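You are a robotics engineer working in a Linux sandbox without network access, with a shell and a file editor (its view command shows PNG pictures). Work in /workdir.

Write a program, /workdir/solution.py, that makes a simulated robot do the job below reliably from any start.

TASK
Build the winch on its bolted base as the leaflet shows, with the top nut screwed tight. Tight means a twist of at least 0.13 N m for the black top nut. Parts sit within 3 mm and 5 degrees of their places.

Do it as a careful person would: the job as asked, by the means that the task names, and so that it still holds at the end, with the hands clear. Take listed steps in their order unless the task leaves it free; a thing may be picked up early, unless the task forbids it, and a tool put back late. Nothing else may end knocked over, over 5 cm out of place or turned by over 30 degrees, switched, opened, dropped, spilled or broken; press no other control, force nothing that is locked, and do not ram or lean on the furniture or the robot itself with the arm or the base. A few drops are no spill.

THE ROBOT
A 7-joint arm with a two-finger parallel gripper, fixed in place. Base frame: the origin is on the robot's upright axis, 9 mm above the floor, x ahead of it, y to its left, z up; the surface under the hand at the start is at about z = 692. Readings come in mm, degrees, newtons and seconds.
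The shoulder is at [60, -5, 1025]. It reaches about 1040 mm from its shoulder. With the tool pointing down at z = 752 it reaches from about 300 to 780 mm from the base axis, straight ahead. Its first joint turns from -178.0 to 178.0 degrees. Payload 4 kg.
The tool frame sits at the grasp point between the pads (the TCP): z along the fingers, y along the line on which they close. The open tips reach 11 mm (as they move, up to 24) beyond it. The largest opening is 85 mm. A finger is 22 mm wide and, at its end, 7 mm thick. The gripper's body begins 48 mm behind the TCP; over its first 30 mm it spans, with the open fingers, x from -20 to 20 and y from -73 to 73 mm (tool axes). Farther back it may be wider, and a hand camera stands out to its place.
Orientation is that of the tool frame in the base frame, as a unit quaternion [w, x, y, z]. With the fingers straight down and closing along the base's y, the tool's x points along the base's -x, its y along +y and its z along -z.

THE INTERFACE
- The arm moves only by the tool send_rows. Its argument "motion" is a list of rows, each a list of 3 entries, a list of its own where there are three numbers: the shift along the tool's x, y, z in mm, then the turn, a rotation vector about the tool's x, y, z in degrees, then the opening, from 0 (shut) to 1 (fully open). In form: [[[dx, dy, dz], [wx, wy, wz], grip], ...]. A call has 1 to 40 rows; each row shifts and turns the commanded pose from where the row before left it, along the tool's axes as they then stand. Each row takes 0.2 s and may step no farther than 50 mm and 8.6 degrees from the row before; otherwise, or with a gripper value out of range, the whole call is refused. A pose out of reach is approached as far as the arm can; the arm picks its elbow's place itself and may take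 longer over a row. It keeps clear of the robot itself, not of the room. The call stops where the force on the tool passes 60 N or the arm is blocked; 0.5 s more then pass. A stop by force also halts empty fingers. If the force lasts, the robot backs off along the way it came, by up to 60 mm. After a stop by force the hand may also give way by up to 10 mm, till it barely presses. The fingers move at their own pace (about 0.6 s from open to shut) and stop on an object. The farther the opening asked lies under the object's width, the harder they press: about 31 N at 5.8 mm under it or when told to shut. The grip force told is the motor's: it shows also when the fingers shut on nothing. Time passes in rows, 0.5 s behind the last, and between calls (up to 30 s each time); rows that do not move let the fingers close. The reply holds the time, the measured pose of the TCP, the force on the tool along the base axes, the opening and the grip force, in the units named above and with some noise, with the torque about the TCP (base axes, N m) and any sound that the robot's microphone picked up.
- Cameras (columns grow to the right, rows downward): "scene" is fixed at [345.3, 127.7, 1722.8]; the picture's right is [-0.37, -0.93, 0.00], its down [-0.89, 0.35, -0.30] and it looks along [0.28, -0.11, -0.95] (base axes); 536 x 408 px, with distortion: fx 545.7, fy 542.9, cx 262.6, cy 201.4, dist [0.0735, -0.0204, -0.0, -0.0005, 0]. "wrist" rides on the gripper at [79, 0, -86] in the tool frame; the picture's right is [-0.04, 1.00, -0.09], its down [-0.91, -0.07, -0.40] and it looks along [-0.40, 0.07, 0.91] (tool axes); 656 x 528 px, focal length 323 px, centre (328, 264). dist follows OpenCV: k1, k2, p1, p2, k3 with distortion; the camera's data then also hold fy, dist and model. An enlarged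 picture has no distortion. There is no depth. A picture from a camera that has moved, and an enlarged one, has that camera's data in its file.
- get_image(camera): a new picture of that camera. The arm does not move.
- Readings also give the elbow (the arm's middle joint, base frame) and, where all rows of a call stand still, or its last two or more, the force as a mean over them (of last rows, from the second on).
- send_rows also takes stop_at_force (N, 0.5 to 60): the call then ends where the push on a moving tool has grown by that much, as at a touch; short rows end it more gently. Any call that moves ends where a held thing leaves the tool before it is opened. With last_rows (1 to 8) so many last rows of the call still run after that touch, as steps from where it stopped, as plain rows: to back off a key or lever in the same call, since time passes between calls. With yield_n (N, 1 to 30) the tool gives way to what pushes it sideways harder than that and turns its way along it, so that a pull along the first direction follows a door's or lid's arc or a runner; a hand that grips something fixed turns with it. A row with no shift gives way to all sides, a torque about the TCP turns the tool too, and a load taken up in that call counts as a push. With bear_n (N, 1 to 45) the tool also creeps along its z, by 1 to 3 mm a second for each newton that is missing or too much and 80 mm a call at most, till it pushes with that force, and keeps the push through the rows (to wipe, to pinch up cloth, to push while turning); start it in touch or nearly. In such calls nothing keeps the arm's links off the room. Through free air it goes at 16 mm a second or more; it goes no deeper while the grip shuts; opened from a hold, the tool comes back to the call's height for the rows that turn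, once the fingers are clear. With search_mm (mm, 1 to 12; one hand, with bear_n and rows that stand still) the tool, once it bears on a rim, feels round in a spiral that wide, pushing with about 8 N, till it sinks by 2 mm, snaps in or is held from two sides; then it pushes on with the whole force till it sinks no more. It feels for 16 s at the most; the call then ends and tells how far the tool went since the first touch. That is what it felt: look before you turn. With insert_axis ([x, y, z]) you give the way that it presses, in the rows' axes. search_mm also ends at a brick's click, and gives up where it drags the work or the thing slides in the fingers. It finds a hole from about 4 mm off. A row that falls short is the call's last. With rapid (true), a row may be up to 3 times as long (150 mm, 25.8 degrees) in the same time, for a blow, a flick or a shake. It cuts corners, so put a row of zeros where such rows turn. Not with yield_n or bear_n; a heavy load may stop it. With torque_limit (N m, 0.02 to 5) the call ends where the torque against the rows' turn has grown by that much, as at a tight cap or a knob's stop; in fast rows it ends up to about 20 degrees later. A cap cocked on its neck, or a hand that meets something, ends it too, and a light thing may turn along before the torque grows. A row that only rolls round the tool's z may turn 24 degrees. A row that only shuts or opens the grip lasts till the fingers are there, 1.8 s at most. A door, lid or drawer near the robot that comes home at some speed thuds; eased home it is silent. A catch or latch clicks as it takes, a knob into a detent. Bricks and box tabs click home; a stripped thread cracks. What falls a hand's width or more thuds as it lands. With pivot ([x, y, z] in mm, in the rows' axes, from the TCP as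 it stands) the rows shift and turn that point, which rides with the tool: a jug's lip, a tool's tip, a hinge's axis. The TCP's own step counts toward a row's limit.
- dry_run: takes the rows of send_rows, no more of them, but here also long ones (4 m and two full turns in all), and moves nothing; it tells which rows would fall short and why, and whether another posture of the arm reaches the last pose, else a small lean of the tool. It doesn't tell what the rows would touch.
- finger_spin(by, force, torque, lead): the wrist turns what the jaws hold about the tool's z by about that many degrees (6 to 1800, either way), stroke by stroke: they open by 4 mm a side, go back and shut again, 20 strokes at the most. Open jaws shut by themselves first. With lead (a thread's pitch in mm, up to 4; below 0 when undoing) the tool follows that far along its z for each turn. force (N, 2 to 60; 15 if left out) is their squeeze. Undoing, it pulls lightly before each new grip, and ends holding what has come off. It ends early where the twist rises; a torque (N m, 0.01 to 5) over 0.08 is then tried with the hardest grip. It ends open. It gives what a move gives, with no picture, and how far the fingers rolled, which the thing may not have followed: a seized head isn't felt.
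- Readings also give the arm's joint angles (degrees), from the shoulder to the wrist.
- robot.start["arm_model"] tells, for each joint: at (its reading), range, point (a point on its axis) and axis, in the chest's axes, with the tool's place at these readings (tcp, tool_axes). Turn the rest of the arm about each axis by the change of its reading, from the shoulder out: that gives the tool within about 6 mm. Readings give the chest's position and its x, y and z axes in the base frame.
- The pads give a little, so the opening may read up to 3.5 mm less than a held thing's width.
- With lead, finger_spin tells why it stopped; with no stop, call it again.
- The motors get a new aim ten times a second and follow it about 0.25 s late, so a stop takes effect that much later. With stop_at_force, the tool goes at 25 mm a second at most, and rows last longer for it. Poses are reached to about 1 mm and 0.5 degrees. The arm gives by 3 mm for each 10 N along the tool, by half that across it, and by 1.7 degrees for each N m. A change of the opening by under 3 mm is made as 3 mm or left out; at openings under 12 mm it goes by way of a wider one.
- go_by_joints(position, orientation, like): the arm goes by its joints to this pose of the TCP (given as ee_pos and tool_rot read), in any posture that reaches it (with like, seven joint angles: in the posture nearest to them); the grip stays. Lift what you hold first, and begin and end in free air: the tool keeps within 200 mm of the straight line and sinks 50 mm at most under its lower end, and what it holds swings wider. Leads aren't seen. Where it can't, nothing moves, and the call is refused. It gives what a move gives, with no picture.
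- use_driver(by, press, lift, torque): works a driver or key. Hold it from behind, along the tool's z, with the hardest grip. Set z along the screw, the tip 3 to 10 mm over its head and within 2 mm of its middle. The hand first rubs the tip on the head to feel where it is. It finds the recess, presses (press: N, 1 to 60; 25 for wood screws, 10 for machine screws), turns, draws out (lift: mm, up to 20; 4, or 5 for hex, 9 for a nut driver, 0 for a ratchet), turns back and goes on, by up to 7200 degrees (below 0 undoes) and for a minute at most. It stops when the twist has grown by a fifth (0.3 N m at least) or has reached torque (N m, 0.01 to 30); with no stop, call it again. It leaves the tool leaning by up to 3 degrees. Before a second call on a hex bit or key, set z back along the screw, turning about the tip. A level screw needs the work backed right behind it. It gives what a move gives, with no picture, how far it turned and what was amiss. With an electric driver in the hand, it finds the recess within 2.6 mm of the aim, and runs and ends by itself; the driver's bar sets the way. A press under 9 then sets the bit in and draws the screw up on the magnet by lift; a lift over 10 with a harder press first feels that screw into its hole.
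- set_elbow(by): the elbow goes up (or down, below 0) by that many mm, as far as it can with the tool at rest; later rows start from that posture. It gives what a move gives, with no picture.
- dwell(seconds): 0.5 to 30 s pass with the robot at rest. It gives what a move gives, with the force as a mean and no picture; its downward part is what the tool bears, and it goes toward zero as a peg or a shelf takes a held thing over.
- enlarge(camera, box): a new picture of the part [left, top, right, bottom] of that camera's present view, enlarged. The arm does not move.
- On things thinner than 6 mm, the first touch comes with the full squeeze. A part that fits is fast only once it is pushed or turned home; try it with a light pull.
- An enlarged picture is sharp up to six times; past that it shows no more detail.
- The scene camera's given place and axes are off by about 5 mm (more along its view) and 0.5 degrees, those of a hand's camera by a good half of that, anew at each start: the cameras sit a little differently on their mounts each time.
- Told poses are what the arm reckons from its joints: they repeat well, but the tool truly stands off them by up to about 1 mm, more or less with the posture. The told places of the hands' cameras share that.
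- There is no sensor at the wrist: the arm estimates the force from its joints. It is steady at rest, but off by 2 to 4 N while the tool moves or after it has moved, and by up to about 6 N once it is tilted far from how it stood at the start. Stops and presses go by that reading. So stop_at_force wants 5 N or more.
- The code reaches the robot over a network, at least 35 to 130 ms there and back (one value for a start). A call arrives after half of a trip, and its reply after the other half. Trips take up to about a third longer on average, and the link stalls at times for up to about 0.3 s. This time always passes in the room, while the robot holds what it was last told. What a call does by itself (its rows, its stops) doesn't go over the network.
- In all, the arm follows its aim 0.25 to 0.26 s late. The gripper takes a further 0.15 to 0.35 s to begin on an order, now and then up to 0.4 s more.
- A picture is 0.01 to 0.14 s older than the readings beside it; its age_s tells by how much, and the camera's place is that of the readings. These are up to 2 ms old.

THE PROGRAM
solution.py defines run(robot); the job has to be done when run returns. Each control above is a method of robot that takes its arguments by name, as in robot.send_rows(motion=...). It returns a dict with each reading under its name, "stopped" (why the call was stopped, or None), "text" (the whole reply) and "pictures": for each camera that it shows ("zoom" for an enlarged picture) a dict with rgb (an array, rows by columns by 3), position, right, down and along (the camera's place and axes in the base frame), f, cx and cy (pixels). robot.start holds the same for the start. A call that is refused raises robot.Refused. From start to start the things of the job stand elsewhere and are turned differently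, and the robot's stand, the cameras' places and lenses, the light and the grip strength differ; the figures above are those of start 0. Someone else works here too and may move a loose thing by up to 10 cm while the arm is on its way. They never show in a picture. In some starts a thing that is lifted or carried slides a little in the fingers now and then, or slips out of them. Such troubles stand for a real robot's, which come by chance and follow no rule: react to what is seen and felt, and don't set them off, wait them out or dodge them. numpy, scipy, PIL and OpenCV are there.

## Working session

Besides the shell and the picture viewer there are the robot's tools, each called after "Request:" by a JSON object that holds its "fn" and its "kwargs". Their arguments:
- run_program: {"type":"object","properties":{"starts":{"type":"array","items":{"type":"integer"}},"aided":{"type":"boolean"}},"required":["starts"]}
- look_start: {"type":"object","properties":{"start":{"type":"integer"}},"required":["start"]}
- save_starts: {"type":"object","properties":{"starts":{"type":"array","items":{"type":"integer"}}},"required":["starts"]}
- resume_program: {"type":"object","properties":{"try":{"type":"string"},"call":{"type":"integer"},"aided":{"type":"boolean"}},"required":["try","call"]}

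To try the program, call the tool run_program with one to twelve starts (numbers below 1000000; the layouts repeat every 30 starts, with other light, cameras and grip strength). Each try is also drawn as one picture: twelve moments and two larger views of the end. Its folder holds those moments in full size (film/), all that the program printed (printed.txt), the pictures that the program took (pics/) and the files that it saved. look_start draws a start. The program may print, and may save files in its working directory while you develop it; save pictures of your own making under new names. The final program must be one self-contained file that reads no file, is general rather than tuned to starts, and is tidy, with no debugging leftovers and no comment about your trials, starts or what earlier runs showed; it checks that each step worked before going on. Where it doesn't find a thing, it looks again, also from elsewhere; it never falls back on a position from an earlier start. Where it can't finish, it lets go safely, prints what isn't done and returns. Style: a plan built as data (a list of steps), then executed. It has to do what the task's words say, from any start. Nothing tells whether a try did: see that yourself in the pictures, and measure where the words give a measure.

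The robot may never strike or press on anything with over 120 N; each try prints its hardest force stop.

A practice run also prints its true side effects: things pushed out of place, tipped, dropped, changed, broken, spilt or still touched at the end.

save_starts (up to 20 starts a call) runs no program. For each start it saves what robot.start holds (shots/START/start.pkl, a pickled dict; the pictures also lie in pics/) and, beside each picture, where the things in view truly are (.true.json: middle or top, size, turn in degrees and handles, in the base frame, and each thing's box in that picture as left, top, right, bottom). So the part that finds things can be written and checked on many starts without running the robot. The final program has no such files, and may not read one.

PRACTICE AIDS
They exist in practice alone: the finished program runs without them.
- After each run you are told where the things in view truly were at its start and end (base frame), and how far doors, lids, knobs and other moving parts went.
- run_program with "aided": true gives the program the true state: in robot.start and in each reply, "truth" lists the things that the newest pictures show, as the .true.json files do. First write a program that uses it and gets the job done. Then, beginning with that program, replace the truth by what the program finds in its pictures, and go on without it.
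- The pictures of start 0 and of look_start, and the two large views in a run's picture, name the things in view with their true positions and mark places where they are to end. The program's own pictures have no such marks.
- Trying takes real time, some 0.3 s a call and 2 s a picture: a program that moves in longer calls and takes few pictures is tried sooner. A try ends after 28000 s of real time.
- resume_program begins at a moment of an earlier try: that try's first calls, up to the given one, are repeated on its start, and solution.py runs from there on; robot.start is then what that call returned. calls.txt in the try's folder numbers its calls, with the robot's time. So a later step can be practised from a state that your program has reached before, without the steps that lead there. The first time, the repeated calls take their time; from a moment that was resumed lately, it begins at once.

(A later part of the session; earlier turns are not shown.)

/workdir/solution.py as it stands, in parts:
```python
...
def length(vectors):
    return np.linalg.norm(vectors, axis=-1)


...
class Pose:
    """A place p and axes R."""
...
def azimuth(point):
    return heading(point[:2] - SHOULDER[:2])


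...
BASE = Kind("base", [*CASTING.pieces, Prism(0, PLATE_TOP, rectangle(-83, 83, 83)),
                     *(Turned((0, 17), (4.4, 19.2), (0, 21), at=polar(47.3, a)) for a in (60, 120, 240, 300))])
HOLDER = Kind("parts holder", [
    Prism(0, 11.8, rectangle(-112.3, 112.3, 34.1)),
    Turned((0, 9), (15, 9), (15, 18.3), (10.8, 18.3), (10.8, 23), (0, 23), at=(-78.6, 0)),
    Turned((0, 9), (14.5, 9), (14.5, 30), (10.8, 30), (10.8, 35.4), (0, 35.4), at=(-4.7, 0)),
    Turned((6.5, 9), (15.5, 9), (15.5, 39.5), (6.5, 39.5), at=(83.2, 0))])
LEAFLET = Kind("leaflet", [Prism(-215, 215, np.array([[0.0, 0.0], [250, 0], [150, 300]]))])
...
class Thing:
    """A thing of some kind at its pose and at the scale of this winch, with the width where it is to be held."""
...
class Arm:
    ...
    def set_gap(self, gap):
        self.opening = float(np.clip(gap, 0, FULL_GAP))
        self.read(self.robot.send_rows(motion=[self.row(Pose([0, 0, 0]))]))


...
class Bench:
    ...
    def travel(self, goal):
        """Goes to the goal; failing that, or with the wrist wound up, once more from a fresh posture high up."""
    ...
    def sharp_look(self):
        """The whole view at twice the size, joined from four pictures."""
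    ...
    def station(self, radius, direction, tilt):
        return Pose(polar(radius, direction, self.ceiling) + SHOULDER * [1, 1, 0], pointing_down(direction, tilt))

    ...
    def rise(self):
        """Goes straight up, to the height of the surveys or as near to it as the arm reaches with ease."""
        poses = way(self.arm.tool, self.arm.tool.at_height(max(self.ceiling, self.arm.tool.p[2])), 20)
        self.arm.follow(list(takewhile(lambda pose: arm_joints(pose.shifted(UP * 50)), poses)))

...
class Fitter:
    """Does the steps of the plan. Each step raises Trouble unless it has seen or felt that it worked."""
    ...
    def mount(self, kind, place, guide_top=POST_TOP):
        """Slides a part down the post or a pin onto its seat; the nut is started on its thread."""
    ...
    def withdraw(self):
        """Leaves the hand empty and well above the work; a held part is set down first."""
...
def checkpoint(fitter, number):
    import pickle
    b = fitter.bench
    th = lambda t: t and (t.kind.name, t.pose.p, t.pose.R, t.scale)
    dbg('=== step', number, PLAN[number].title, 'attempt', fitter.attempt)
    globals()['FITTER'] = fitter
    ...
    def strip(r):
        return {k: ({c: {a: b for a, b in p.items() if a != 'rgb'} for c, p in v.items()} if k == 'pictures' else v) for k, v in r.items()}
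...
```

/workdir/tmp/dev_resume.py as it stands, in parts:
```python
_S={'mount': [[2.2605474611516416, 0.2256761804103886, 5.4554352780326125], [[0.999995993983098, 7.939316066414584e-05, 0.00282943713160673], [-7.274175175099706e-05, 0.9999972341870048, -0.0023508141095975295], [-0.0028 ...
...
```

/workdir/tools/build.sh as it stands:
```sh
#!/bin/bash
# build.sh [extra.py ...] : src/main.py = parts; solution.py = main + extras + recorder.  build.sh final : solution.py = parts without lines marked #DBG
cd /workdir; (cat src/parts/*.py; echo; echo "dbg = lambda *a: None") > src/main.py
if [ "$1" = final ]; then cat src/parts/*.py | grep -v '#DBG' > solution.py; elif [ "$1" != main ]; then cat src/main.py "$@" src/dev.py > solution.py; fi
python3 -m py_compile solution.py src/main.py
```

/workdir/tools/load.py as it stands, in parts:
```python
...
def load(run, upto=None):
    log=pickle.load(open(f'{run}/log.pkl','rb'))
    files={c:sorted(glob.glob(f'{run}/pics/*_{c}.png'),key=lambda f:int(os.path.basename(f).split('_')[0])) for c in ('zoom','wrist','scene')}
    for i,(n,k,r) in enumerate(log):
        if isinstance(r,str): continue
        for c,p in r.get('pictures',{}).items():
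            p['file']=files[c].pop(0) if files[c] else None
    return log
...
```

```bash
cd /workdir && cat > tools/resume.py <<'E'
"""resume.py RUN:call:step[:nsteps] ... : builds solution.py that goes on with PLAN[step:] from the bench as logged before that call (case chosen by ee_pos)"""
import sys,pickle,os,numpy as np
def plain(x): return x.tolist() if isinstance(x,np.ndarray) else [plain(y) for y in x] if isinstance(x,(list,tuple)) else x
cases=[]
for a in sys.argv[1:]:
    run,*n=a.split(':'); call,step,n=([*map(int,n),1])[:3]
    log=pickle.load(open(f'/workdir/runs/{run}/log.pkl','rb'))
    s=next(r['bench'] for _,_,r in log[call::-1] if isinstance(r,dict) and 'bench' in r)
    s={k:plain(v) for k,v in s.items()}; s.update(at=plain(log[call][2]['ee_pos']),step=step,n=n); cases.append(s)
    print(a,log[call][2]['t'],[l.strip() for l in open(f'/workdir/runs/{run}/calls.txt') if l.startswith(f'{call} ')])
open('/workdir/tmp/dev_resume.py','w').write(f'''
_CASES={cases!r}
def _restore(self,_S):
    K={{k.name:k for k in _all+[BASE,HOLDER,LEAFLET]}}; th=lambda t:t and Thing(K[t[0]],Pose(t[1],t[2]),t[3]); b=self.bench
    b.mount.p,b.mount.R=map(np.array,_S['mount']); b.base,b.holder,b.leaflet=(th(_S[k]) for k in ('base','holder','leaflet'))
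    b.loose,b.fitted=list(map(th,_S['loose'])),list(map(th,_S['fitted'])); b.ceiling=b.table+310; b.stale=True
    class C: distance=lambda s,p:np.full(p.shape[:-1],999.)
    b.clutter=C(); b.rise(); b.travel(b.station(530,azimuth(b.base.pose.p),16)); b.arm.set_gap(85); b.sharp_look()
_all=[s.arguments[0] for s in PLAN if s.arguments]
def run(robot):
    global PLAN
    S=min(_CASES,key=lambda c:length(np.subtract(c['at'],robot.start['ee_pos'])))
    robot.start['pictures']=robot.get_image(camera='wrist')['pictures']; fitter=Fitter(robot,_all); _restore(fitter,S)
    PLAN=PLAN[S['step']:S['step']+S['n']]+PLAN[-1:]
    for number,step in enumerate(PLAN):
        for fitter.attempt in range(number==0,3):
            checkpoint(fitter,number)
            try:
                step.action(fitter,*step.arguments); break
            except (Trouble,robot.Refused) as trouble:
                print(f"{{step.title}}: {{trouble}}"); fitter.withdraw()
        else:
            globals()['SUMMARY']='NOT DONE'; return
''')
os.system('/workdir/tools/build.sh tmp/dev_resume.py')
E
python3 tools/resume.py 018_start0:425:5 018_start1:880:11 018_start4:603:6 018_start5:809:9 018_start6:686:8 018_start9:526:7
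```

```text
018_start0:425:5 647.6 ['425 647.6 s send_rows']
018_start1:880:11 1232.5 ['880 1232.5 s send_rows']
018_start4:603:6 908.0 ['603 908.0 s send_rows']
018_start5:809:9 1192.2 ['809 1192.2 s send_rows']
018_start6:686:8 948.1 ['686 948.1 s send_rows']
018_start9:526:7 773.9 ['526 773.9 s send_rows']
```

Request:
{"fn": "resume_program", "kwargs": {"try": "018_start0", "call": 425, "aided": true}}

```text
start 0: the program ran to its end; ended at 732 s after 67 calls; force stops 0; side effects: none; picture: runs/026_start0/film.png
truly, at the start (base frame, mm): brass gear middle [678.0, -92.0, 697.0], turned -173.0 degrees; brass gear middle [524.0, 159.0, 697.0], turned -1.0 degrees; white thrust washer middle [554.0, -142.0, 712.0], turned -91.0 degrees; roller bearing middle [726.0, -67.0, 699.0], turned 82.0 degrees; roller bearing middle [561.0, 388.0, 699.0], turned 167.0 degrees; blue spacer middle [765.0, 294.0, 696.0], turned -45.0 degrees; winch drum middle [689.0, 142.0, 720.0], turned 3.0 degrees; black lower jaw middle [536.0, 312.0, 699.0], turned 111.0 degrees; red stripper ring middle [384.0, -223.0, 696.0], turned 85.0 degrees; silver upper jaw middle [643.0, -289.0, 697.0], turned 12.0 degrees; feeder arm middle [506.0, -19.0, 705.0], turned -142.0 degrees; winch spindle middle [360.0, -159.0, 730.0], turned -106.0 degrees; black top nut middle [466.0, 241.0, 698.0], turned -80.0 degrees; wooden parts holder middle [534.0, -218.0, 711.0], turned -105.0 degrees
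truly, at the end (base frame, mm): brass gear middle [593.0, 15.0, 716.0], turned -97.0 degrees; brass gear middle [579.0, -59.0, 716.0], turned -7.0 degrees; white thrust washer middle [586.0, -23.0, 725.0], turned -8.0 degrees; roller bearing middle [587.0, -22.0, 735.0], turned 72.0 degrees; roller bearing middle [620.0, 84.0, 708.0], turned 94.0 degrees; blue spacer middle [586.0, -23.0, 747.0], turned -62.0 degrees; winch drum middle [689.0, 142.0, 720.0], turned 3.0 degrees; black lower jaw middle [536.0, 312.0, 699.0], turned 111.0 degrees; red stripper ring middle [384.0, -223.0, 696.0], turned 85.0 degrees; silver upper jaw middle [643.0, -289.0, 697.0], turned 12.0 degrees; feeder arm middle [496.0, 8.0, 701.0], turned -145.0 degrees; winch spindle middle [360.0, -159.0, 730.0], turned -106.0 degrees; black top nut middle [466.0, 241.0, 698.0], turned -80.0 degrees; wooden parts holder middle [533.0, -220.0, 711.0], turned -105.0 degrees; winch leaflet middle [881.0, -90.0, 823.0], turned -99.0 degrees
                                                                                                                                                                                                                                                                                                                                                                                                                                                                                                                                                                                                                                                                                                                                                                                                                                                                                                                                                                                                                                                                                                                                                                                                                                                                                                                                                                                                                           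                                                                                                                                                                                                                                                                                                                                                                                                                                                                                                                                                                                                                                                                                                                                                                                                                                                                                                                                                                                                                                                                                                                                                    
real 77 s, cpu 7 s
```

Request:
{"fn": "resume_program", "kwargs": {"try": "018_start1", "call": 880, "aided": true}}

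```text
start 1: the program ran to its end; ended at 1467 s after 160 calls; force stops 0; side effects: none; picture: runs/027_start1/film.png
truly, at the start (base frame, mm): brass gear middle [188.0, -331.0, 705.0], turned -159.0 degrees; brass gear middle [357.0, -634.0, 705.0], turned 81.0 degrees; white thrust washer middle [-154.0, -364.0, 720.0], turned 170.0 degrees; roller bearing middle [68.0, -340.0, 707.0], turned 92.0 degrees; roller bearing middle [-183.0, -553.0, 707.0], turned 111.0 degrees; blue spacer middle [-100.0, -500.0, 704.0], turned 8.0 degrees; winch drum middle [146.0, -528.0, 727.0], turned 157.0 degrees; black lower jaw middle [-321.0, -536.0, 706.0], turned -1.0 degrees; red stripper ring middle [289.0, -367.0, 704.0], turned -24.0 degrees; silver upper jaw middle [330.0, -498.0, 705.0], turned 87.0 degrees; feeder arm middle [-112.0, -647.0, 704.0], turned 73.0 degrees; winch spindle middle [-166.0, -596.0, 737.0], turned -73.0 degrees; black top nut middle [275.0, -567.0, 706.0], turned -160.0 degrees; bottle cap middle [466.0, -324.0, 877.0], turned -29.0 degrees; vinegar bottle middle [466.0, -324.0, 791.0], turned -29.0 degrees
truly, at the end (base frame, mm): winch drum middle [-1.0, -505.0, 748.0], turned 143.0 degrees; black lower jaw middle [-1.0, -505.0, 782.0], turned 142.0 degrees; red stripper ring middle [-1.0, -506.0, 783.0], turned -59.0 degrees; silver upper jaw middle [-1.0, -506.0, 794.0], turned 12.0 degrees; feeder arm middle [-12.0, -504.0, 794.0], turned 174.0 degrees; winch spindle middle [-166.0, -596.0, 737.0], turned -73.0 degrees; black top nut middle [275.0, -567.0, 706.0], turned -160.0 degrees; winch leaflet middle [-14.0, -773.0, 814.0], turned 176.0 degrees; bottle cap middle [466.0, -324.0, 877.0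], turned -29.0 degrees; wooden parts holder middle [-220.0, -345.0, 719.0], turned 164.0 degrees
                                                                                                                                                                                                                                                                                                                                                                                                                                                                                                                                                                                                                                                                                                                                                                                                                                                                                                                                                                                                                                                                                                                                                                                                                                                                                                                                                                                                                                                                                                                                                                                                                                                                                                                                                                                                                                                                                                                                                                                                                                                                                                                                                                                                                                                                                                                                                                                              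                                                                                                                                                                              
real 241 s, cpu 105 s
```

Request:
{"fn": "resume_program", "kwargs": {"try": "018_start4", "call": 603, "aided": true}}

```text
start 4: the program ran to its end; ended at 1179 s after 223 calls; force stops 0; side effects: none; picture: runs/028_start4/film.png
truly, at the start (base frame, mm): brass gear middle [415.0, 138.0, 706.0], turned 80.0 degrees; brass gear middle [469.0, 13.0, 706.0], turned -78.0 degrees; white thrust washer middle [595.0, -7.0, 721.0], turned 115.0 degrees; roller bearing middle [843.0, 7.0, 708.0], turned -58.0 degrees; roller bearing middle [357.0, 298.0, 708.0], turned -6.0 degrees; blue spacer middle [421.0, 291.0, 705.0], turned 137.0 degrees; winch drum middle [667.0, 322.0, 728.0], turned -63.0 degrees; black lower jaw middle [705.0, -65.0, 707.0], turned -82.0 degrees; red stripper ring middle [734.0, -137.0, 705.0], turned 42.0 degrees; silver upper jaw middle [584.0, 409.0, 706.0], turned 95.0 degrees; feeder arm middle [494.0, -149.0, 705.0], turned -156.0 degrees; winch spindle middle [628.0, -230.0, 738.0], turned -123.0 degrees; black top nut middle [483.0, 192.0, 707.0], turned -79.0 degrees
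truly, at the end (base frame, mm): 
                                                                                                                                                                                                                                                                                                                                                                                                                                                                                                                                                                                                                                                                                                                                                                                                                                                                                                                                                                                                                                                                                                                                                                                                                                                                                                                                                                                                                                                                                                                                                                                                                                                                                                                                                                                                                                                                                                                                                                                                                                                                                                                                                                                                                                                                                                                                                                                                                                                           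                                                                                                                  
real 224 s, cpu 45 s
```

Request:
{"fn": "resume_program", "kwargs": {"try": "018_start5", "call": 809, "aided": true}}

```text
start 5: the program ran to its end; ended at 1383 s after 199 calls; force stops 0; side effects: wi gear1 was dropped, not set down; picture: runs/029_start5/film.png
truly, at the start (base frame, mm): brass gear middle [714.0, 302.0, 671.0], turned 7.0 degrees; brass gear middle [648.0, 325.0, 671.0], turned 84.0 degrees; white thrust washer middle [530.0, -149.0, 685.0], turned 84.0 degrees; roller bearing middle [567.0, 216.0, 673.0], turned -112.0 degrees; roller bearing middle [430.0, -38.0, 673.0], turned -95.0 degrees; blue spacer middle [428.0, 184.0, 670.0], turned -122.0 degrees; winch drum middle [741.0, 204.0, 692.0], turned -72.0 degrees; black lower jaw middle [605.0, 392.0, 672.0], turned -105.0 degrees; red stripper ring middle [704.0, -155.0, 670.0], turned 40.0 degrees; silver upper jaw middle [660.0, -293.0, 671.0], turned -72.0 degrees; feeder arm middle [589.0, -48.0, 680.0], turned 137.0 degrees; winch spindle middle [763.0, -270.0, 702.0], turned 102.0 degrees; black top nut middle [773.0, 32.0, 671.0], turned -125.0 degrees; bottle cap middle [462.0, 319.0, 844.0], turned 13.0 degrees; vinegar bottle middle [462.0, 319.0, 758.0], turned 13.0 degrees
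truly, at the end (base frame, mm): winch drum middle [637.0, 12.0, 711.0], turned -122.0 degrees; black lower jaw middle [638.0, 12.0, 744.0], turned -130.0 degrees; red stripper ring middle [638.0, 12.0, 745.0], turned 58.0 degrees; silver upper jaw middle [660.0, -293.0, 671.0], turned -72.0 degrees; feeder arm middle [373.0, -239.0, 670.0], turned 150.0 degrees; winch spindle middle [763.0, -270.0, 702.0], turned 102.0 degrees; black top nut middle [773.0, 32.0, 671.0], turned -125.0 degrees; wooden parts holder middle [546.0, -227.0, 684.0], turned -78.0 degrees; winch leaflet middle [919.0, -36.0, 799.0], turned -95.0 degrees; bottle cap middle [462.0, 319.0, 844.0], turned 13.0 degrees
                                                                                                                                                                                                                                                                                                                                                                                                                                                                                                                                                                                                                                                                                                                                                                                                                                                                                                                                                                                                                                                                                                                                                                                                                                                                                                                                                                                                                                                                                                                                                                                                                                                                                                                                                                  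                                                                                                                                                                                                                                                                                                                                                                                                                                                                                                                                                                                                                                                                                                                                                                                                           
real 169 s, cpu 23 s
```

```bash
cd /workdir && ls runs | tail -20 && wc -l src/parts/*.py && cat tools/build.sh
```

```text
020_start12
020_start13
020_start14
020_start15
020_start16
020_start17
021_start13
022_start13
023_start13
024_start16
024_start18
024_start19
024_start20
024_start21
024_start22
025_start16
026_start0
027_start1
028_start4
029_start5
  107 src/parts/00_head.py
  101 src/parts/10_hand.py
  178 src/parts/20_shapes.py
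  270 src/parts/30_vision.py
  285 src/parts/35_find.py
   60 src/parts/40_arm.py
  261 src/parts/50_bench.py
  199 src/parts/60_grasp.py
  311 src/parts/70_steps.py
 1772 total
#!/bin/bash
# build.sh [extra.py ...] : src/main.py = parts; solution.py = main + extras + recorder.  build.sh final : solution.py = parts without lines marked #DBG
cd /workdir; (cat src/parts/*.py; echo; echo "dbg = lambda *a: None") > src/main.py
if [ "$1" = final ]; then cat src/parts/*.py | grep -v '#DBG' > solution.py; elif [ "$1" != main ]; then cat src/main.py "$@" src/dev.py > solution.py; fi
python3 -m py_compile solution.py src/main.py
```

```bash
cd /workdir && ls runs/028_start4; cat runs/028_start4/printed.txt | cut -c1-220 | tail -80
```

```text
calls.txt
film
film.png
log.pkl
pics
printed.txt
solution.py
  #8 === step 0 put on the upper bearing attempt 1
  #40   merits [] false []
  #40 stock 7 missing ['roller bearing']
  #71   merits [(' bearing', 0.4, 89)] false [(' bearing', 0.45)]
  #71 stock 8 missing []
  #76   fit ller bearing [0.69 0.69] 0 [778.7, 115.9, 716.6] lean 90.0
  #76 park roller bearing
  #81   fit ller bearing [0.68 0.68] 0 [778.8, 115.8, 716.8] lean 90.1
  #81 shove roller bearing [-14. -24.   0.] level 28
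  #119   merits [] false []
  #119 stock 7 missing ['roller bearing']
  #150   merits [(' bearing', 0.35, 88)] false [(' bearing', 0.42), (' bearing', 0.45)]
  #150 stock 8 missing []
  #155   fit ller bearing [0.58 0.49] 0 [778.0, 100.3, 715.8] lean 89.6
  #155 park roller bearing
  #160   fit ller bearing [0.65 0.57] 0 [778.1, 100.6, 716.3] lean 89.3
  #160 shove roller bearing [-14.  24.   0.] level 4
  #197   merits [] false []
  #197 stock 8 missing []
  #202   fit ller bearing [0.94 0.94 0.93 0.94] 0 [763.5, 140.1, 700.3] lean 0.0
  #202 pick roller bearing cost 0.9 tilt 25 twist -11 spare 14 width 32
  #207   before [0.17 0.04 0.  ] support 0.72
  #212   fit ller bearing [0.94 0.94 0.95 0.95] 1 [602.3, 133.5, 822.5] lean 0.2
  #212   held [-0.2 -0.5 -0.6] [ 0.  0. -0.]
  #215   lower [-0.9 -0.3 -0.8] [ 0.9 -0.7  2.7] gap 0.0 
  #221   fit ller bearing [0.98 0.98 0.9  0.43] 0 [602.1, 134.3, 757.8] lean 0.0
  #221   seat [-0.3 -0.3 -0.5] lean 0.0 yaw 0.0
  #221 === step 1 take the hand clear attempt 0
                                                                                                                                                                                                                            
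real 224 s, cpu 45 s 
```

```bash
cd /workdir && cat src/parts/00_head.py src/parts/10_hand.py src/parts/20_shapes.py
```

```text
"""Builds the sheet winch on its bolted base, in the order of the leaflet.

Lengths are in mm and angles in degrees. The things are found by fitting their shapes to the
edges in pictures of the hand camera, which is first calibrated on the top of the winch's post.
"""
from collections import namedtuple
from contextlib import suppress
from functools import cached_property, lru_cache, partial
from itertools import cycle, product, takewhile

import cv2
import numpy as np
from scipy import ndimage
from scipy.spatial.transform import Rotation


class Trouble(Exception):
    """A step didn't work; it may be tried again."""


# ---------------------------------------------------------------- geometry

UP = np.array([0.0, 0.0, 1.0])


def turn(vector):
    return Rotation.from_rotvec(vector, degrees=True).as_matrix()


def turn_vector(matrix):
    return Rotation.from_matrix(matrix).as_rotvec(degrees=True)


def wrap(angle):
    return (angle + 180.0) % 360.0 - 180.0


def heading(vector):
    return float(np.degrees(np.arctan2(vector[1], vector[0])))


def polar(radius, angle, z=0.0):
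    return np.array([radius * np.cos(np.radians(angle)), radius * np.sin(np.radians(angle)), z])


def length(vectors):
    return np.linalg.norm(vectors, axis=-1)


def unit(vectors):
    return vectors / np.maximum(length(vectors), 1e-9)[..., None]


def angle_between(a, b):
    return float(np.degrees(np.arccos(np.clip(unit(a) @ unit(b), -1, 1))))


def swing(a, b):
    """The smallest turn that takes direction a to direction b."""
    return turn(unit(np.cross(a, b)) * angle_between(a, b))


def steps(reach, step):
    """Evenly spaced values from -reach to reach, with zero among them."""
    count = int(np.ceil(reach / step))
    return np.arange(-count, count + 1) * float(step)


def grid(*axes):
    return np.stack(np.meshgrid(*axes, indexing="ij"), -1).reshape(-1, len(axes))


def pointing_down(yaw, tilt=0.0):
    """Tool axes with the camera's side toward yaw and the fingers tipped that way by tilt."""
    return turn([0, 0, yaw]) @ np.diag([1.0, -1.0, -1.0]) @ turn([0, tilt, 0])


class Pose:
    """A place p and axes R."""

    def __init__(self, p, R=None):
        self.p = np.array(p, float)
        self.R = np.eye(3) if R is None else np.array(R, float)

    def __matmul__(self, other):
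        return Pose(self.apply(other.p), self.R @ other.R)

    def apply(self, points):
        return np.asarray(points) @ self.R.T + self.p

    def inverse(self):
        return Pose(-self.R.T @ self.p, self.R.T)

    def shifted(self, by):
        return Pose(self.p + by, self.R)

    def at_height(self, z):
        return Pose([self.p[0], self.p[1], z], self.R)

    @property
    def yaw(self):
        return heading(self.R[:, 0])

    @property
    def lean(self):
        return angle_between(self.R[:, 2], UP)


# ---------------------------------------------------------------- the robot's own shape

FULL_GAP = 85.0
PAD_HALF_WIDTH = 11.0
SHOULDER = np.array([60.0, 0.0, 1025.0])
UPPER_ARM, FOREARM, WRIST_TO_TCP = 420.8, 314.4, 309.5


def tip_reach(gap):
    """How far the finger tips stand beyond the TCP at this opening."""
    return 24.3 - 57.15 + np.sqrt(57.15 ** 2 - (gap / 2 - 5.2) ** 2)


def wedge(near, far):
    """The corners of a block between two rectangles, each given as (x0, x1, y0, y1, z)."""
    return np.array([[[[x, y, face[4]] for y in face[2:4]] for x in face[:2]] for face in (near, far)], float)


def finger_blocks(gap):
    half, tip = gap / 2, tip_reach(gap)
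    knuckle = (-15, 15, half - 2, half + 32, tip - 47)
    link = (-20, 20, half * 0.75 - 2, half + 34, tip - 57)
    finger = [wedge((-11, 11, half, half + 7.5, tip), (-11, 11, half, half + 7.5, tip - 38)),
              wedge((-8, 8, half + 7, half + 13, tip - 5.5), (-8, 8, half + 7, half + 14, tip - 38)),
              wedge((-15, 15, half, half + 16, tip - 38), knuckle),
              wedge(knuckle, link),
              wedge(link, (-20, 20, 6, 72, -85))]
    palm = wedge((-15, 15, -24, 24, -48), (-15, 15, -42, 42, -85))
    return finger + [block * [1, -1, 1] for block in finger] + [palm]


BODY_BLOCKS = [wedge((-15, 15, -72, 72, -85), (-15, 15, -72, 72, -100)),
               wedge((-38, 38, -38, 38, -100), (-44, 44, -44, 44, -310)),
               wedge((-53, -28, -18, 18, -85), (-53, -28, -18, 18, -122)),
               wedge((64, 104, -22, 22, -78), (38, 106, -22, 22, -120)),
               wedge((30, 82, -46, 46, -143), (30, 82, -46, 46, -168))]


def block_points(block, spacing):
    """Points all over the faces of a block."""
    ramps = []
    for axis in range(3):
        t = np.linspace(0, 1, int(length(np.diff(block, axis=axis)).max() / spacing) + 2)
        ramps.append(np.stack([1 - t, t], 1))
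    points = np.einsum("ai,bj,ck,ijkx->abcx", *ramps, block)
    outside = np.ones(points.shape[:3], bool)
    outside[1:-1, 1:-1, 1:-1] = False
    return points[outside]


@lru_cache(maxsize=None)
def hand_points(gap, spacing=3.0):
    """Points on the hand at this opening, in the tool frame; they lie closest on the finger tips."""
    fingers = [block_points(b, spacing * (1 if b[..., 2].max() > 0 else 2.3)) for b in finger_blocks(gap)]
    return np.concatenate(fingers + [block_points(b, 10 + spacing) for b in BODY_BLOCKS])


def arm_joints(tool, margin=1.0):
    """The places of elbow and wrist with the elbow up, or None where the tool isn't in reach with that margin."""
    wrist = tool.apply([0, 0, -WRIST_TO_TCP])
    span = length(wrist - SHOULDER)
    if not 252 + 13 * margin < span < 728 - 6 * margin or length(wrist[:2] - SHOULDER[:2]) < 180 + 20 * margin:
        return None
    along = unit(wrist - SHOULDER)
    run_out = (UPPER_ARM ** 2 - FOREARM ** 2 + span ** 2) / (2 * span)
    elbow = SHOULDER + along * run_out + unit(UP - along * along[2]) * np.sqrt(UPPER_ARM ** 2 - run_out ** 2)
    return (elbow, wrist) if angle_between(wrist - elbow, tool.R[:, 2]) < 114 - 4 * margin else None


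def azimuth(point):
    return heading(point[:2] - SHOULDER[:2])


def twist(tool):
    """The tool's yaw against the arm's direction; the last joint is mid-range at zero."""
    return wrap(tool.yaw - azimuth(tool.p))


def way_out(tool):
    """The direction nearest to straight up in which the fingers slide clear of what is between them."""
    return unit(UP - tool.R[:, 1] * tool.R[2, 1])


def way(start, end, step=40.0):
    """Poses from start to end that go round the shoulder and keep the last joint in its range."""
    sweep = wrap(azimuth(end.p) - azimuth(start.p))
    spin = sweep + twist(end) - twist(start)
    first, last = (turn([0, 0, -pose.yaw]) @ pose.R for pose in (start, end))
    tip = turn_vector(first.T @ last)
    radii = [length(pose.p[:2] - SHOULDER[:2]) for pose in (start, end)]
    rise = end.p[2] - start.p[2]
    distance = length([np.radians(sweep) * max(radii), radii[1] - radii[0], rise])
    count = max(1, int(np.ceil(max(distance / step, (abs(spin) + length(tip)) / 7.5))))
    poses = []
    for t in np.arange(1, count + 1) / count:
        place = polar(radii[0] + t * (radii[1] - radii[0]), azimuth(start.p) + t * sweep, start.p[2] + t * rise)
        axes = turn([0, 0, start.yaw + t * spin]) @ first @ turn(t * tip)
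        poses.append(Pose(place + SHOULDER * [1, 1, 0], axes))
    return poses



# ---------------------------------------------------------------- the things' shapes

class Section:
    """A flat figure within closed outlines; tells the signed distance of points from it."""
    CELL, BORDER = 0.25, 20.0

    def __init__(self, outlines):
        corners = np.concatenate(outlines)
        self.origin = corners.min(0) - self.BORDER
        self.size = ((corners.max(0) + self.BORDER - self.origin) / self.CELL).astype(int)
        inside = np.zeros(self.size[::-1], np.uint8)
        cv2.fillPoly(inside, [np.rint((line - self.origin) / self.CELL).astype(np.int32) for line in outlines], 1)
        outer, inner = (cv2.distanceTransform(side, cv2.DIST_L2, 5) for side in (1 - inside, inside))
        self.field = (outer - inner) * self.CELL

    def distance(self, points):
        cells = np.rint((points - self.origin) / self.CELL).astype(int)
        within = np.clip(cells, 0, self.size - 1)
        return self.field[within[..., 1], within[..., 0]] + length(cells - within) * self.CELL


def circle(radius, count=48, start=0.0, end=360.0):
    angles = np.radians(np.linspace(start, end, count, endpoint=end - start < 360))
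    return np.stack([np.cos(angles), np.sin(angles)], 1) * np.reshape(radius, (-1, 1))


def rectangle(x0, x1, half_width):
    return np.array([[x0, -half_width], [x1, -half_width], [x1, half_width], [x0, half_width]], float)


def raised(points, z):
    return np.column_stack([points, np.broadcast_to(z, len(points))])


class Turned:
    """A profile of (radius, height) corners, turned about an upright axis."""

    def __init__(self, *profile, at=(0.0, 0.0)):
        self.profile = np.array(profile, float)
        self.at = np.array([at[0], at[1], 0.0])
        self.section = Section([self.profile])

    def distance(self, points):
        points = points - self.at
        return self.section.distance(np.stack([length(points[..., :2]), points[..., 2]], -1))

    def edges(self, eye):
        """Points and directions of the rims, and of the flanks' outlines as the eye sees them."""
        for radius, z in self.profile[self.profile[:, 0] > 0]:
            ring = circle(1.0, int(np.clip(radius * 4, 16, 72)))
            yield raised(ring * radius, z) + self.at, raised(ring[:, ::-1] * [-1, 1], 0.0)
        eye = eye - self.at
        for a, b in zip(self.profile, self.profile[1:]):
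            if b[1] - a[1] > 10:
                grazing = (a[0] + (eye[2] - a[1]) * (b[0] - a[0]) / (b[1] - a[1])) / max(length(eye[:2]), 1e-6)
                line = np.linspace(a, b, int(length(b - a) / 3) + 2)[1:-1]
                for side in (-1, 1) if abs(grazing) < 0.9 else ():
                    axes = np.array([polar(1.0, heading(eye) + side * np.degrees(np.arccos(grazing))), UP])
                    yield line @ axes + self.at, np.tile(unit(b - a) @ axes, (len(line), 1))


class Prism:
    """A flat figure, with or without holes, between two heights."""

    def __init__(self, bottom, top, *outlines):
        self.bottom, self.top, self.outlines = bottom, top, outlines
        self.section = Section(outlines)

    def distance(self, points):
        across = self.section.distance(points[..., :2])
        along = np.maximum(self.bottom - points[..., 2], points[..., 2] - self.top)
        return np.hypot(across.clip(0), along.clip(0)) + np.minimum(np.maximum(across, along), 0)

    def edges(self, _eye):
        """Points and directions of the upper and lower rims."""
        for outline in self.outlines:
            sides = np.roll(outline, -1, 0) - outline
            counts = np.clip(length(sides) / 1.5, 1, 30).astype(int)
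            shares = np.concatenate([(np.arange(count) + 0.5) / count for count in counts])
            starts, sides = np.repeat(outline, counts, 0), np.repeat(sides, counts, 0)
            for z in (self.bottom, self.top):
                yield raised(starts + sides * shares[:, None], z), raised(unit(sides), 0.0)


def tube(bore, radius, height):
    return Turned((bore, 0), (radius, 0), (radius, height), (bore, height))


def cog(teeth, root, tip):
    corners = [(root, -0.29), (tip, -0.13), (tip, 0.13), (root, 0.29)]
    return np.array([polar(r, (tooth + share) * 360 / teeth)[:2] for tooth in range(teeth) for r, share in corners])


# A kind of thing at its usual size; the whole set is scaled by what the base measures.
# face: radius and height of a circle on its top; colour: how that looks;
# grip: the width where it is held, and the best and the worst height for the pads' lower end.
Kind = namedtuple("Kind", "name pieces face colour grip", defaults=(None, None, None))

PLATE_TOP, DISC_TOP, POST_TOP, PIN_TOP, PIN_OFFSET = 11.0, 19.0, 116.0, 31.1, 37.2
DISC = Kind("disc", [Turned((0, PLATE_TOP), (62.7, PLATE_TOP), (62.7, 17), (60.8, DISC_TOP), (0, DISC_TOP))])
POST = Kind("post", [Turned((6.14, 33), (11.8, 33), (11.9, 114.3), (10.36, POST_TOP), (7.33, POST_TOP), (6.14, 114.45))])
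PINS = [Turned((0, 17), (3.8, 17), (3.8, 30.1), (2.8, PIN_TOP), (0, PIN_TOP), at=(side * PIN_OFFSET, 0))
        for side in (-1, 1)]
CASTING = Kind("casting", [*DISC.pieces, *POST.pieces, *PINS, Turned((0, 17), (18.6, 17), (18.6, 32.2), (0, 32.2))])
BASE = Kind("base", [*CASTING.pieces, Prism(0, PLATE_TOP, rectangle(-83, 83, 83)),
                     *(Turned((0, 17), (4.4, 19.2), (0, 21), at=polar(47.3, a)) for a in (60, 120, 240, 300))])
HOLDER = Kind("parts holder", [
    Prism(0, 11.8, rectangle(-112.3, 112.3, 34.1)),
    Turned((0, 9), (15, 9), (15, 18.3), (10.8, 18.3), (10.8, 23), (0, 23), at=(-78.6, 0)),
    Turned((0, 9), (14.5, 9), (14.5, 30), (10.8, 30), (10.8, 35.4), (0, 35.4), at=(-4.7, 0)),
    Turned((6.5, 9), (15.5, 9), (15.5, 39.5), (6.5, 39.5), at=(83.2, 0))])
LEAFLET = Kind("leaflet", [Prism(-215, 215, np.array([[0.0, 0.0], [250, 0], [150, 300]]))])

GEAR = Kind("brass gear", [Prism(0, 11.4, cog(16, 14.05, 16.7), circle(4.2, 24))], (10, 11.4), "yellow", (33.3, 2, 5))
WASHER = Kind("white thrust washer", [tube(12.3, 21.6, 3.6)], (17, 3.6), "bright", (43.2, -3.5, 1))
BEARING = Kind("roller bearing", [tube(12.4, 16.6, 15.3)], (14.5, 15.3), "dark", (33.2, 2, 7))
SPACER = Kind("blue spacer", [tube(12.2, 16.1, 9.2)], (14.2, 9.2), "blue", (32.2, 1.5, 3.5))
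DRUM = Kind("winch drum", [Turned((56, 0), (59.8, 0), (59.8, 13.2), (56.9, 17), (28.5, 35), (29, 56.2), (17.1, 56.2),
                                  (17.1, 16), (56, 12))], (23, 56.2), "dark", (57.5, 40, 46))
LOWER_JAW = Kind("black lower jaw", [Turned((12, 0), (37.2, 0), (37.2, 2), (21.6, 4), (21.6, 12.8), (20.6, 13.8),
                                            (12, 13.8))], (16.5, 13.8), "dark", (43.2, 6.5, 8))
RED_RING = Kind("red stripper ring", [tube(22.3, 26.5, 8.2)], (24.4, 8.2), "red", (53, 2, 4))
UPPER_JAW = Kind("silver upper jaw", [Turned((12, 0), (37.3, 0), (37.3, 2.5), (36.2, 4.3), (19.7, 4.3), (19.4, 11.2),
                                             (12, 11.3))], (16, 11.3), "bright", (39, 5.8, 7))
FEEDER = Kind("feeder arm", [
    Prism(0, 7, np.vstack([circle(19.5, 56, 25.5, 334.5), [[44.5, -8.4], [44.5, 8.4]]]), circle(12.1)),
    Prism(-19.3, 1, rectangle(40.5, 44.5, 8.4))], (16, 7), "bright", (39, 1.2, 3))
FLANGE_WIDTH = 74.5  # of either jaw
BAR_MIDDLE, BAR_WIDTH = 34.0, 16.8  # of the feeder arm's bar
NUT = Kind("black top nut", [tube(12.9, 18.3, 12.2)], (15.6, 12.2), "dark", (36.6, 3, 6))
SPINDLE = Kind("winch spindle", [Turned((0, 0), (5.8, 0), (5.8, 58.5), (10.8, 58.5), (10.8, 76.2), (9.8, 77.2),
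                                        (0, 77.2))], (8.5, 77.2), "bright", (21.6, 67, 54))


class Thing:
    """A thing of some kind at its pose and at the scale of this winch, with the width where it is to be held."""

    def __init__(self, kind, pose, scale, width=None):
        self.kind, self.pose, self.scale = kind, pose, np.array(scale, float)
        self.width = width or kind.grip and kind.grip[0] * scale[0]

    def at(self, pose):
        return Thing(self.kind, pose, self.scale, self.width)

    def held_across(self, width):
        return Thing(self.kind, self.pose, self.scale, width * self.scale[0])

    def place(self, points):
        return self.pose.apply(np.asarray(points) * self.scale)

    def own(self, points):
        return self.pose.inverse().apply(points) / self.scale

    def distance(self, points):
        points = self.own(points)
        return np.min([piece.distance(points) for piece in self.kind.pieces], 0) * self.scale.min()

    def edges(self, eye):
        """The edges' points and directions in the thing's own frame."""
        lines = [line for piece in self.kind.pieces for line in piece.edges(self.own(eye))]
        return [np.concatenate(half) for half in zip(*lines)]

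    @cached_property
    def outline(self):
        return self.place(self.edges(self.place([1000, 0, 0]))[0])

    @cached_property
    def bounds(self):
        return self.outline.min(0), self.outline.max(0)

    @property
    def top(self):
        return self.place([0, 0, self.kind.face[1]])

    def face(self, above=0.5):
        return self.place(raised(circle(self.kind.face[0], 24), self.kind.face[1] + above))
```

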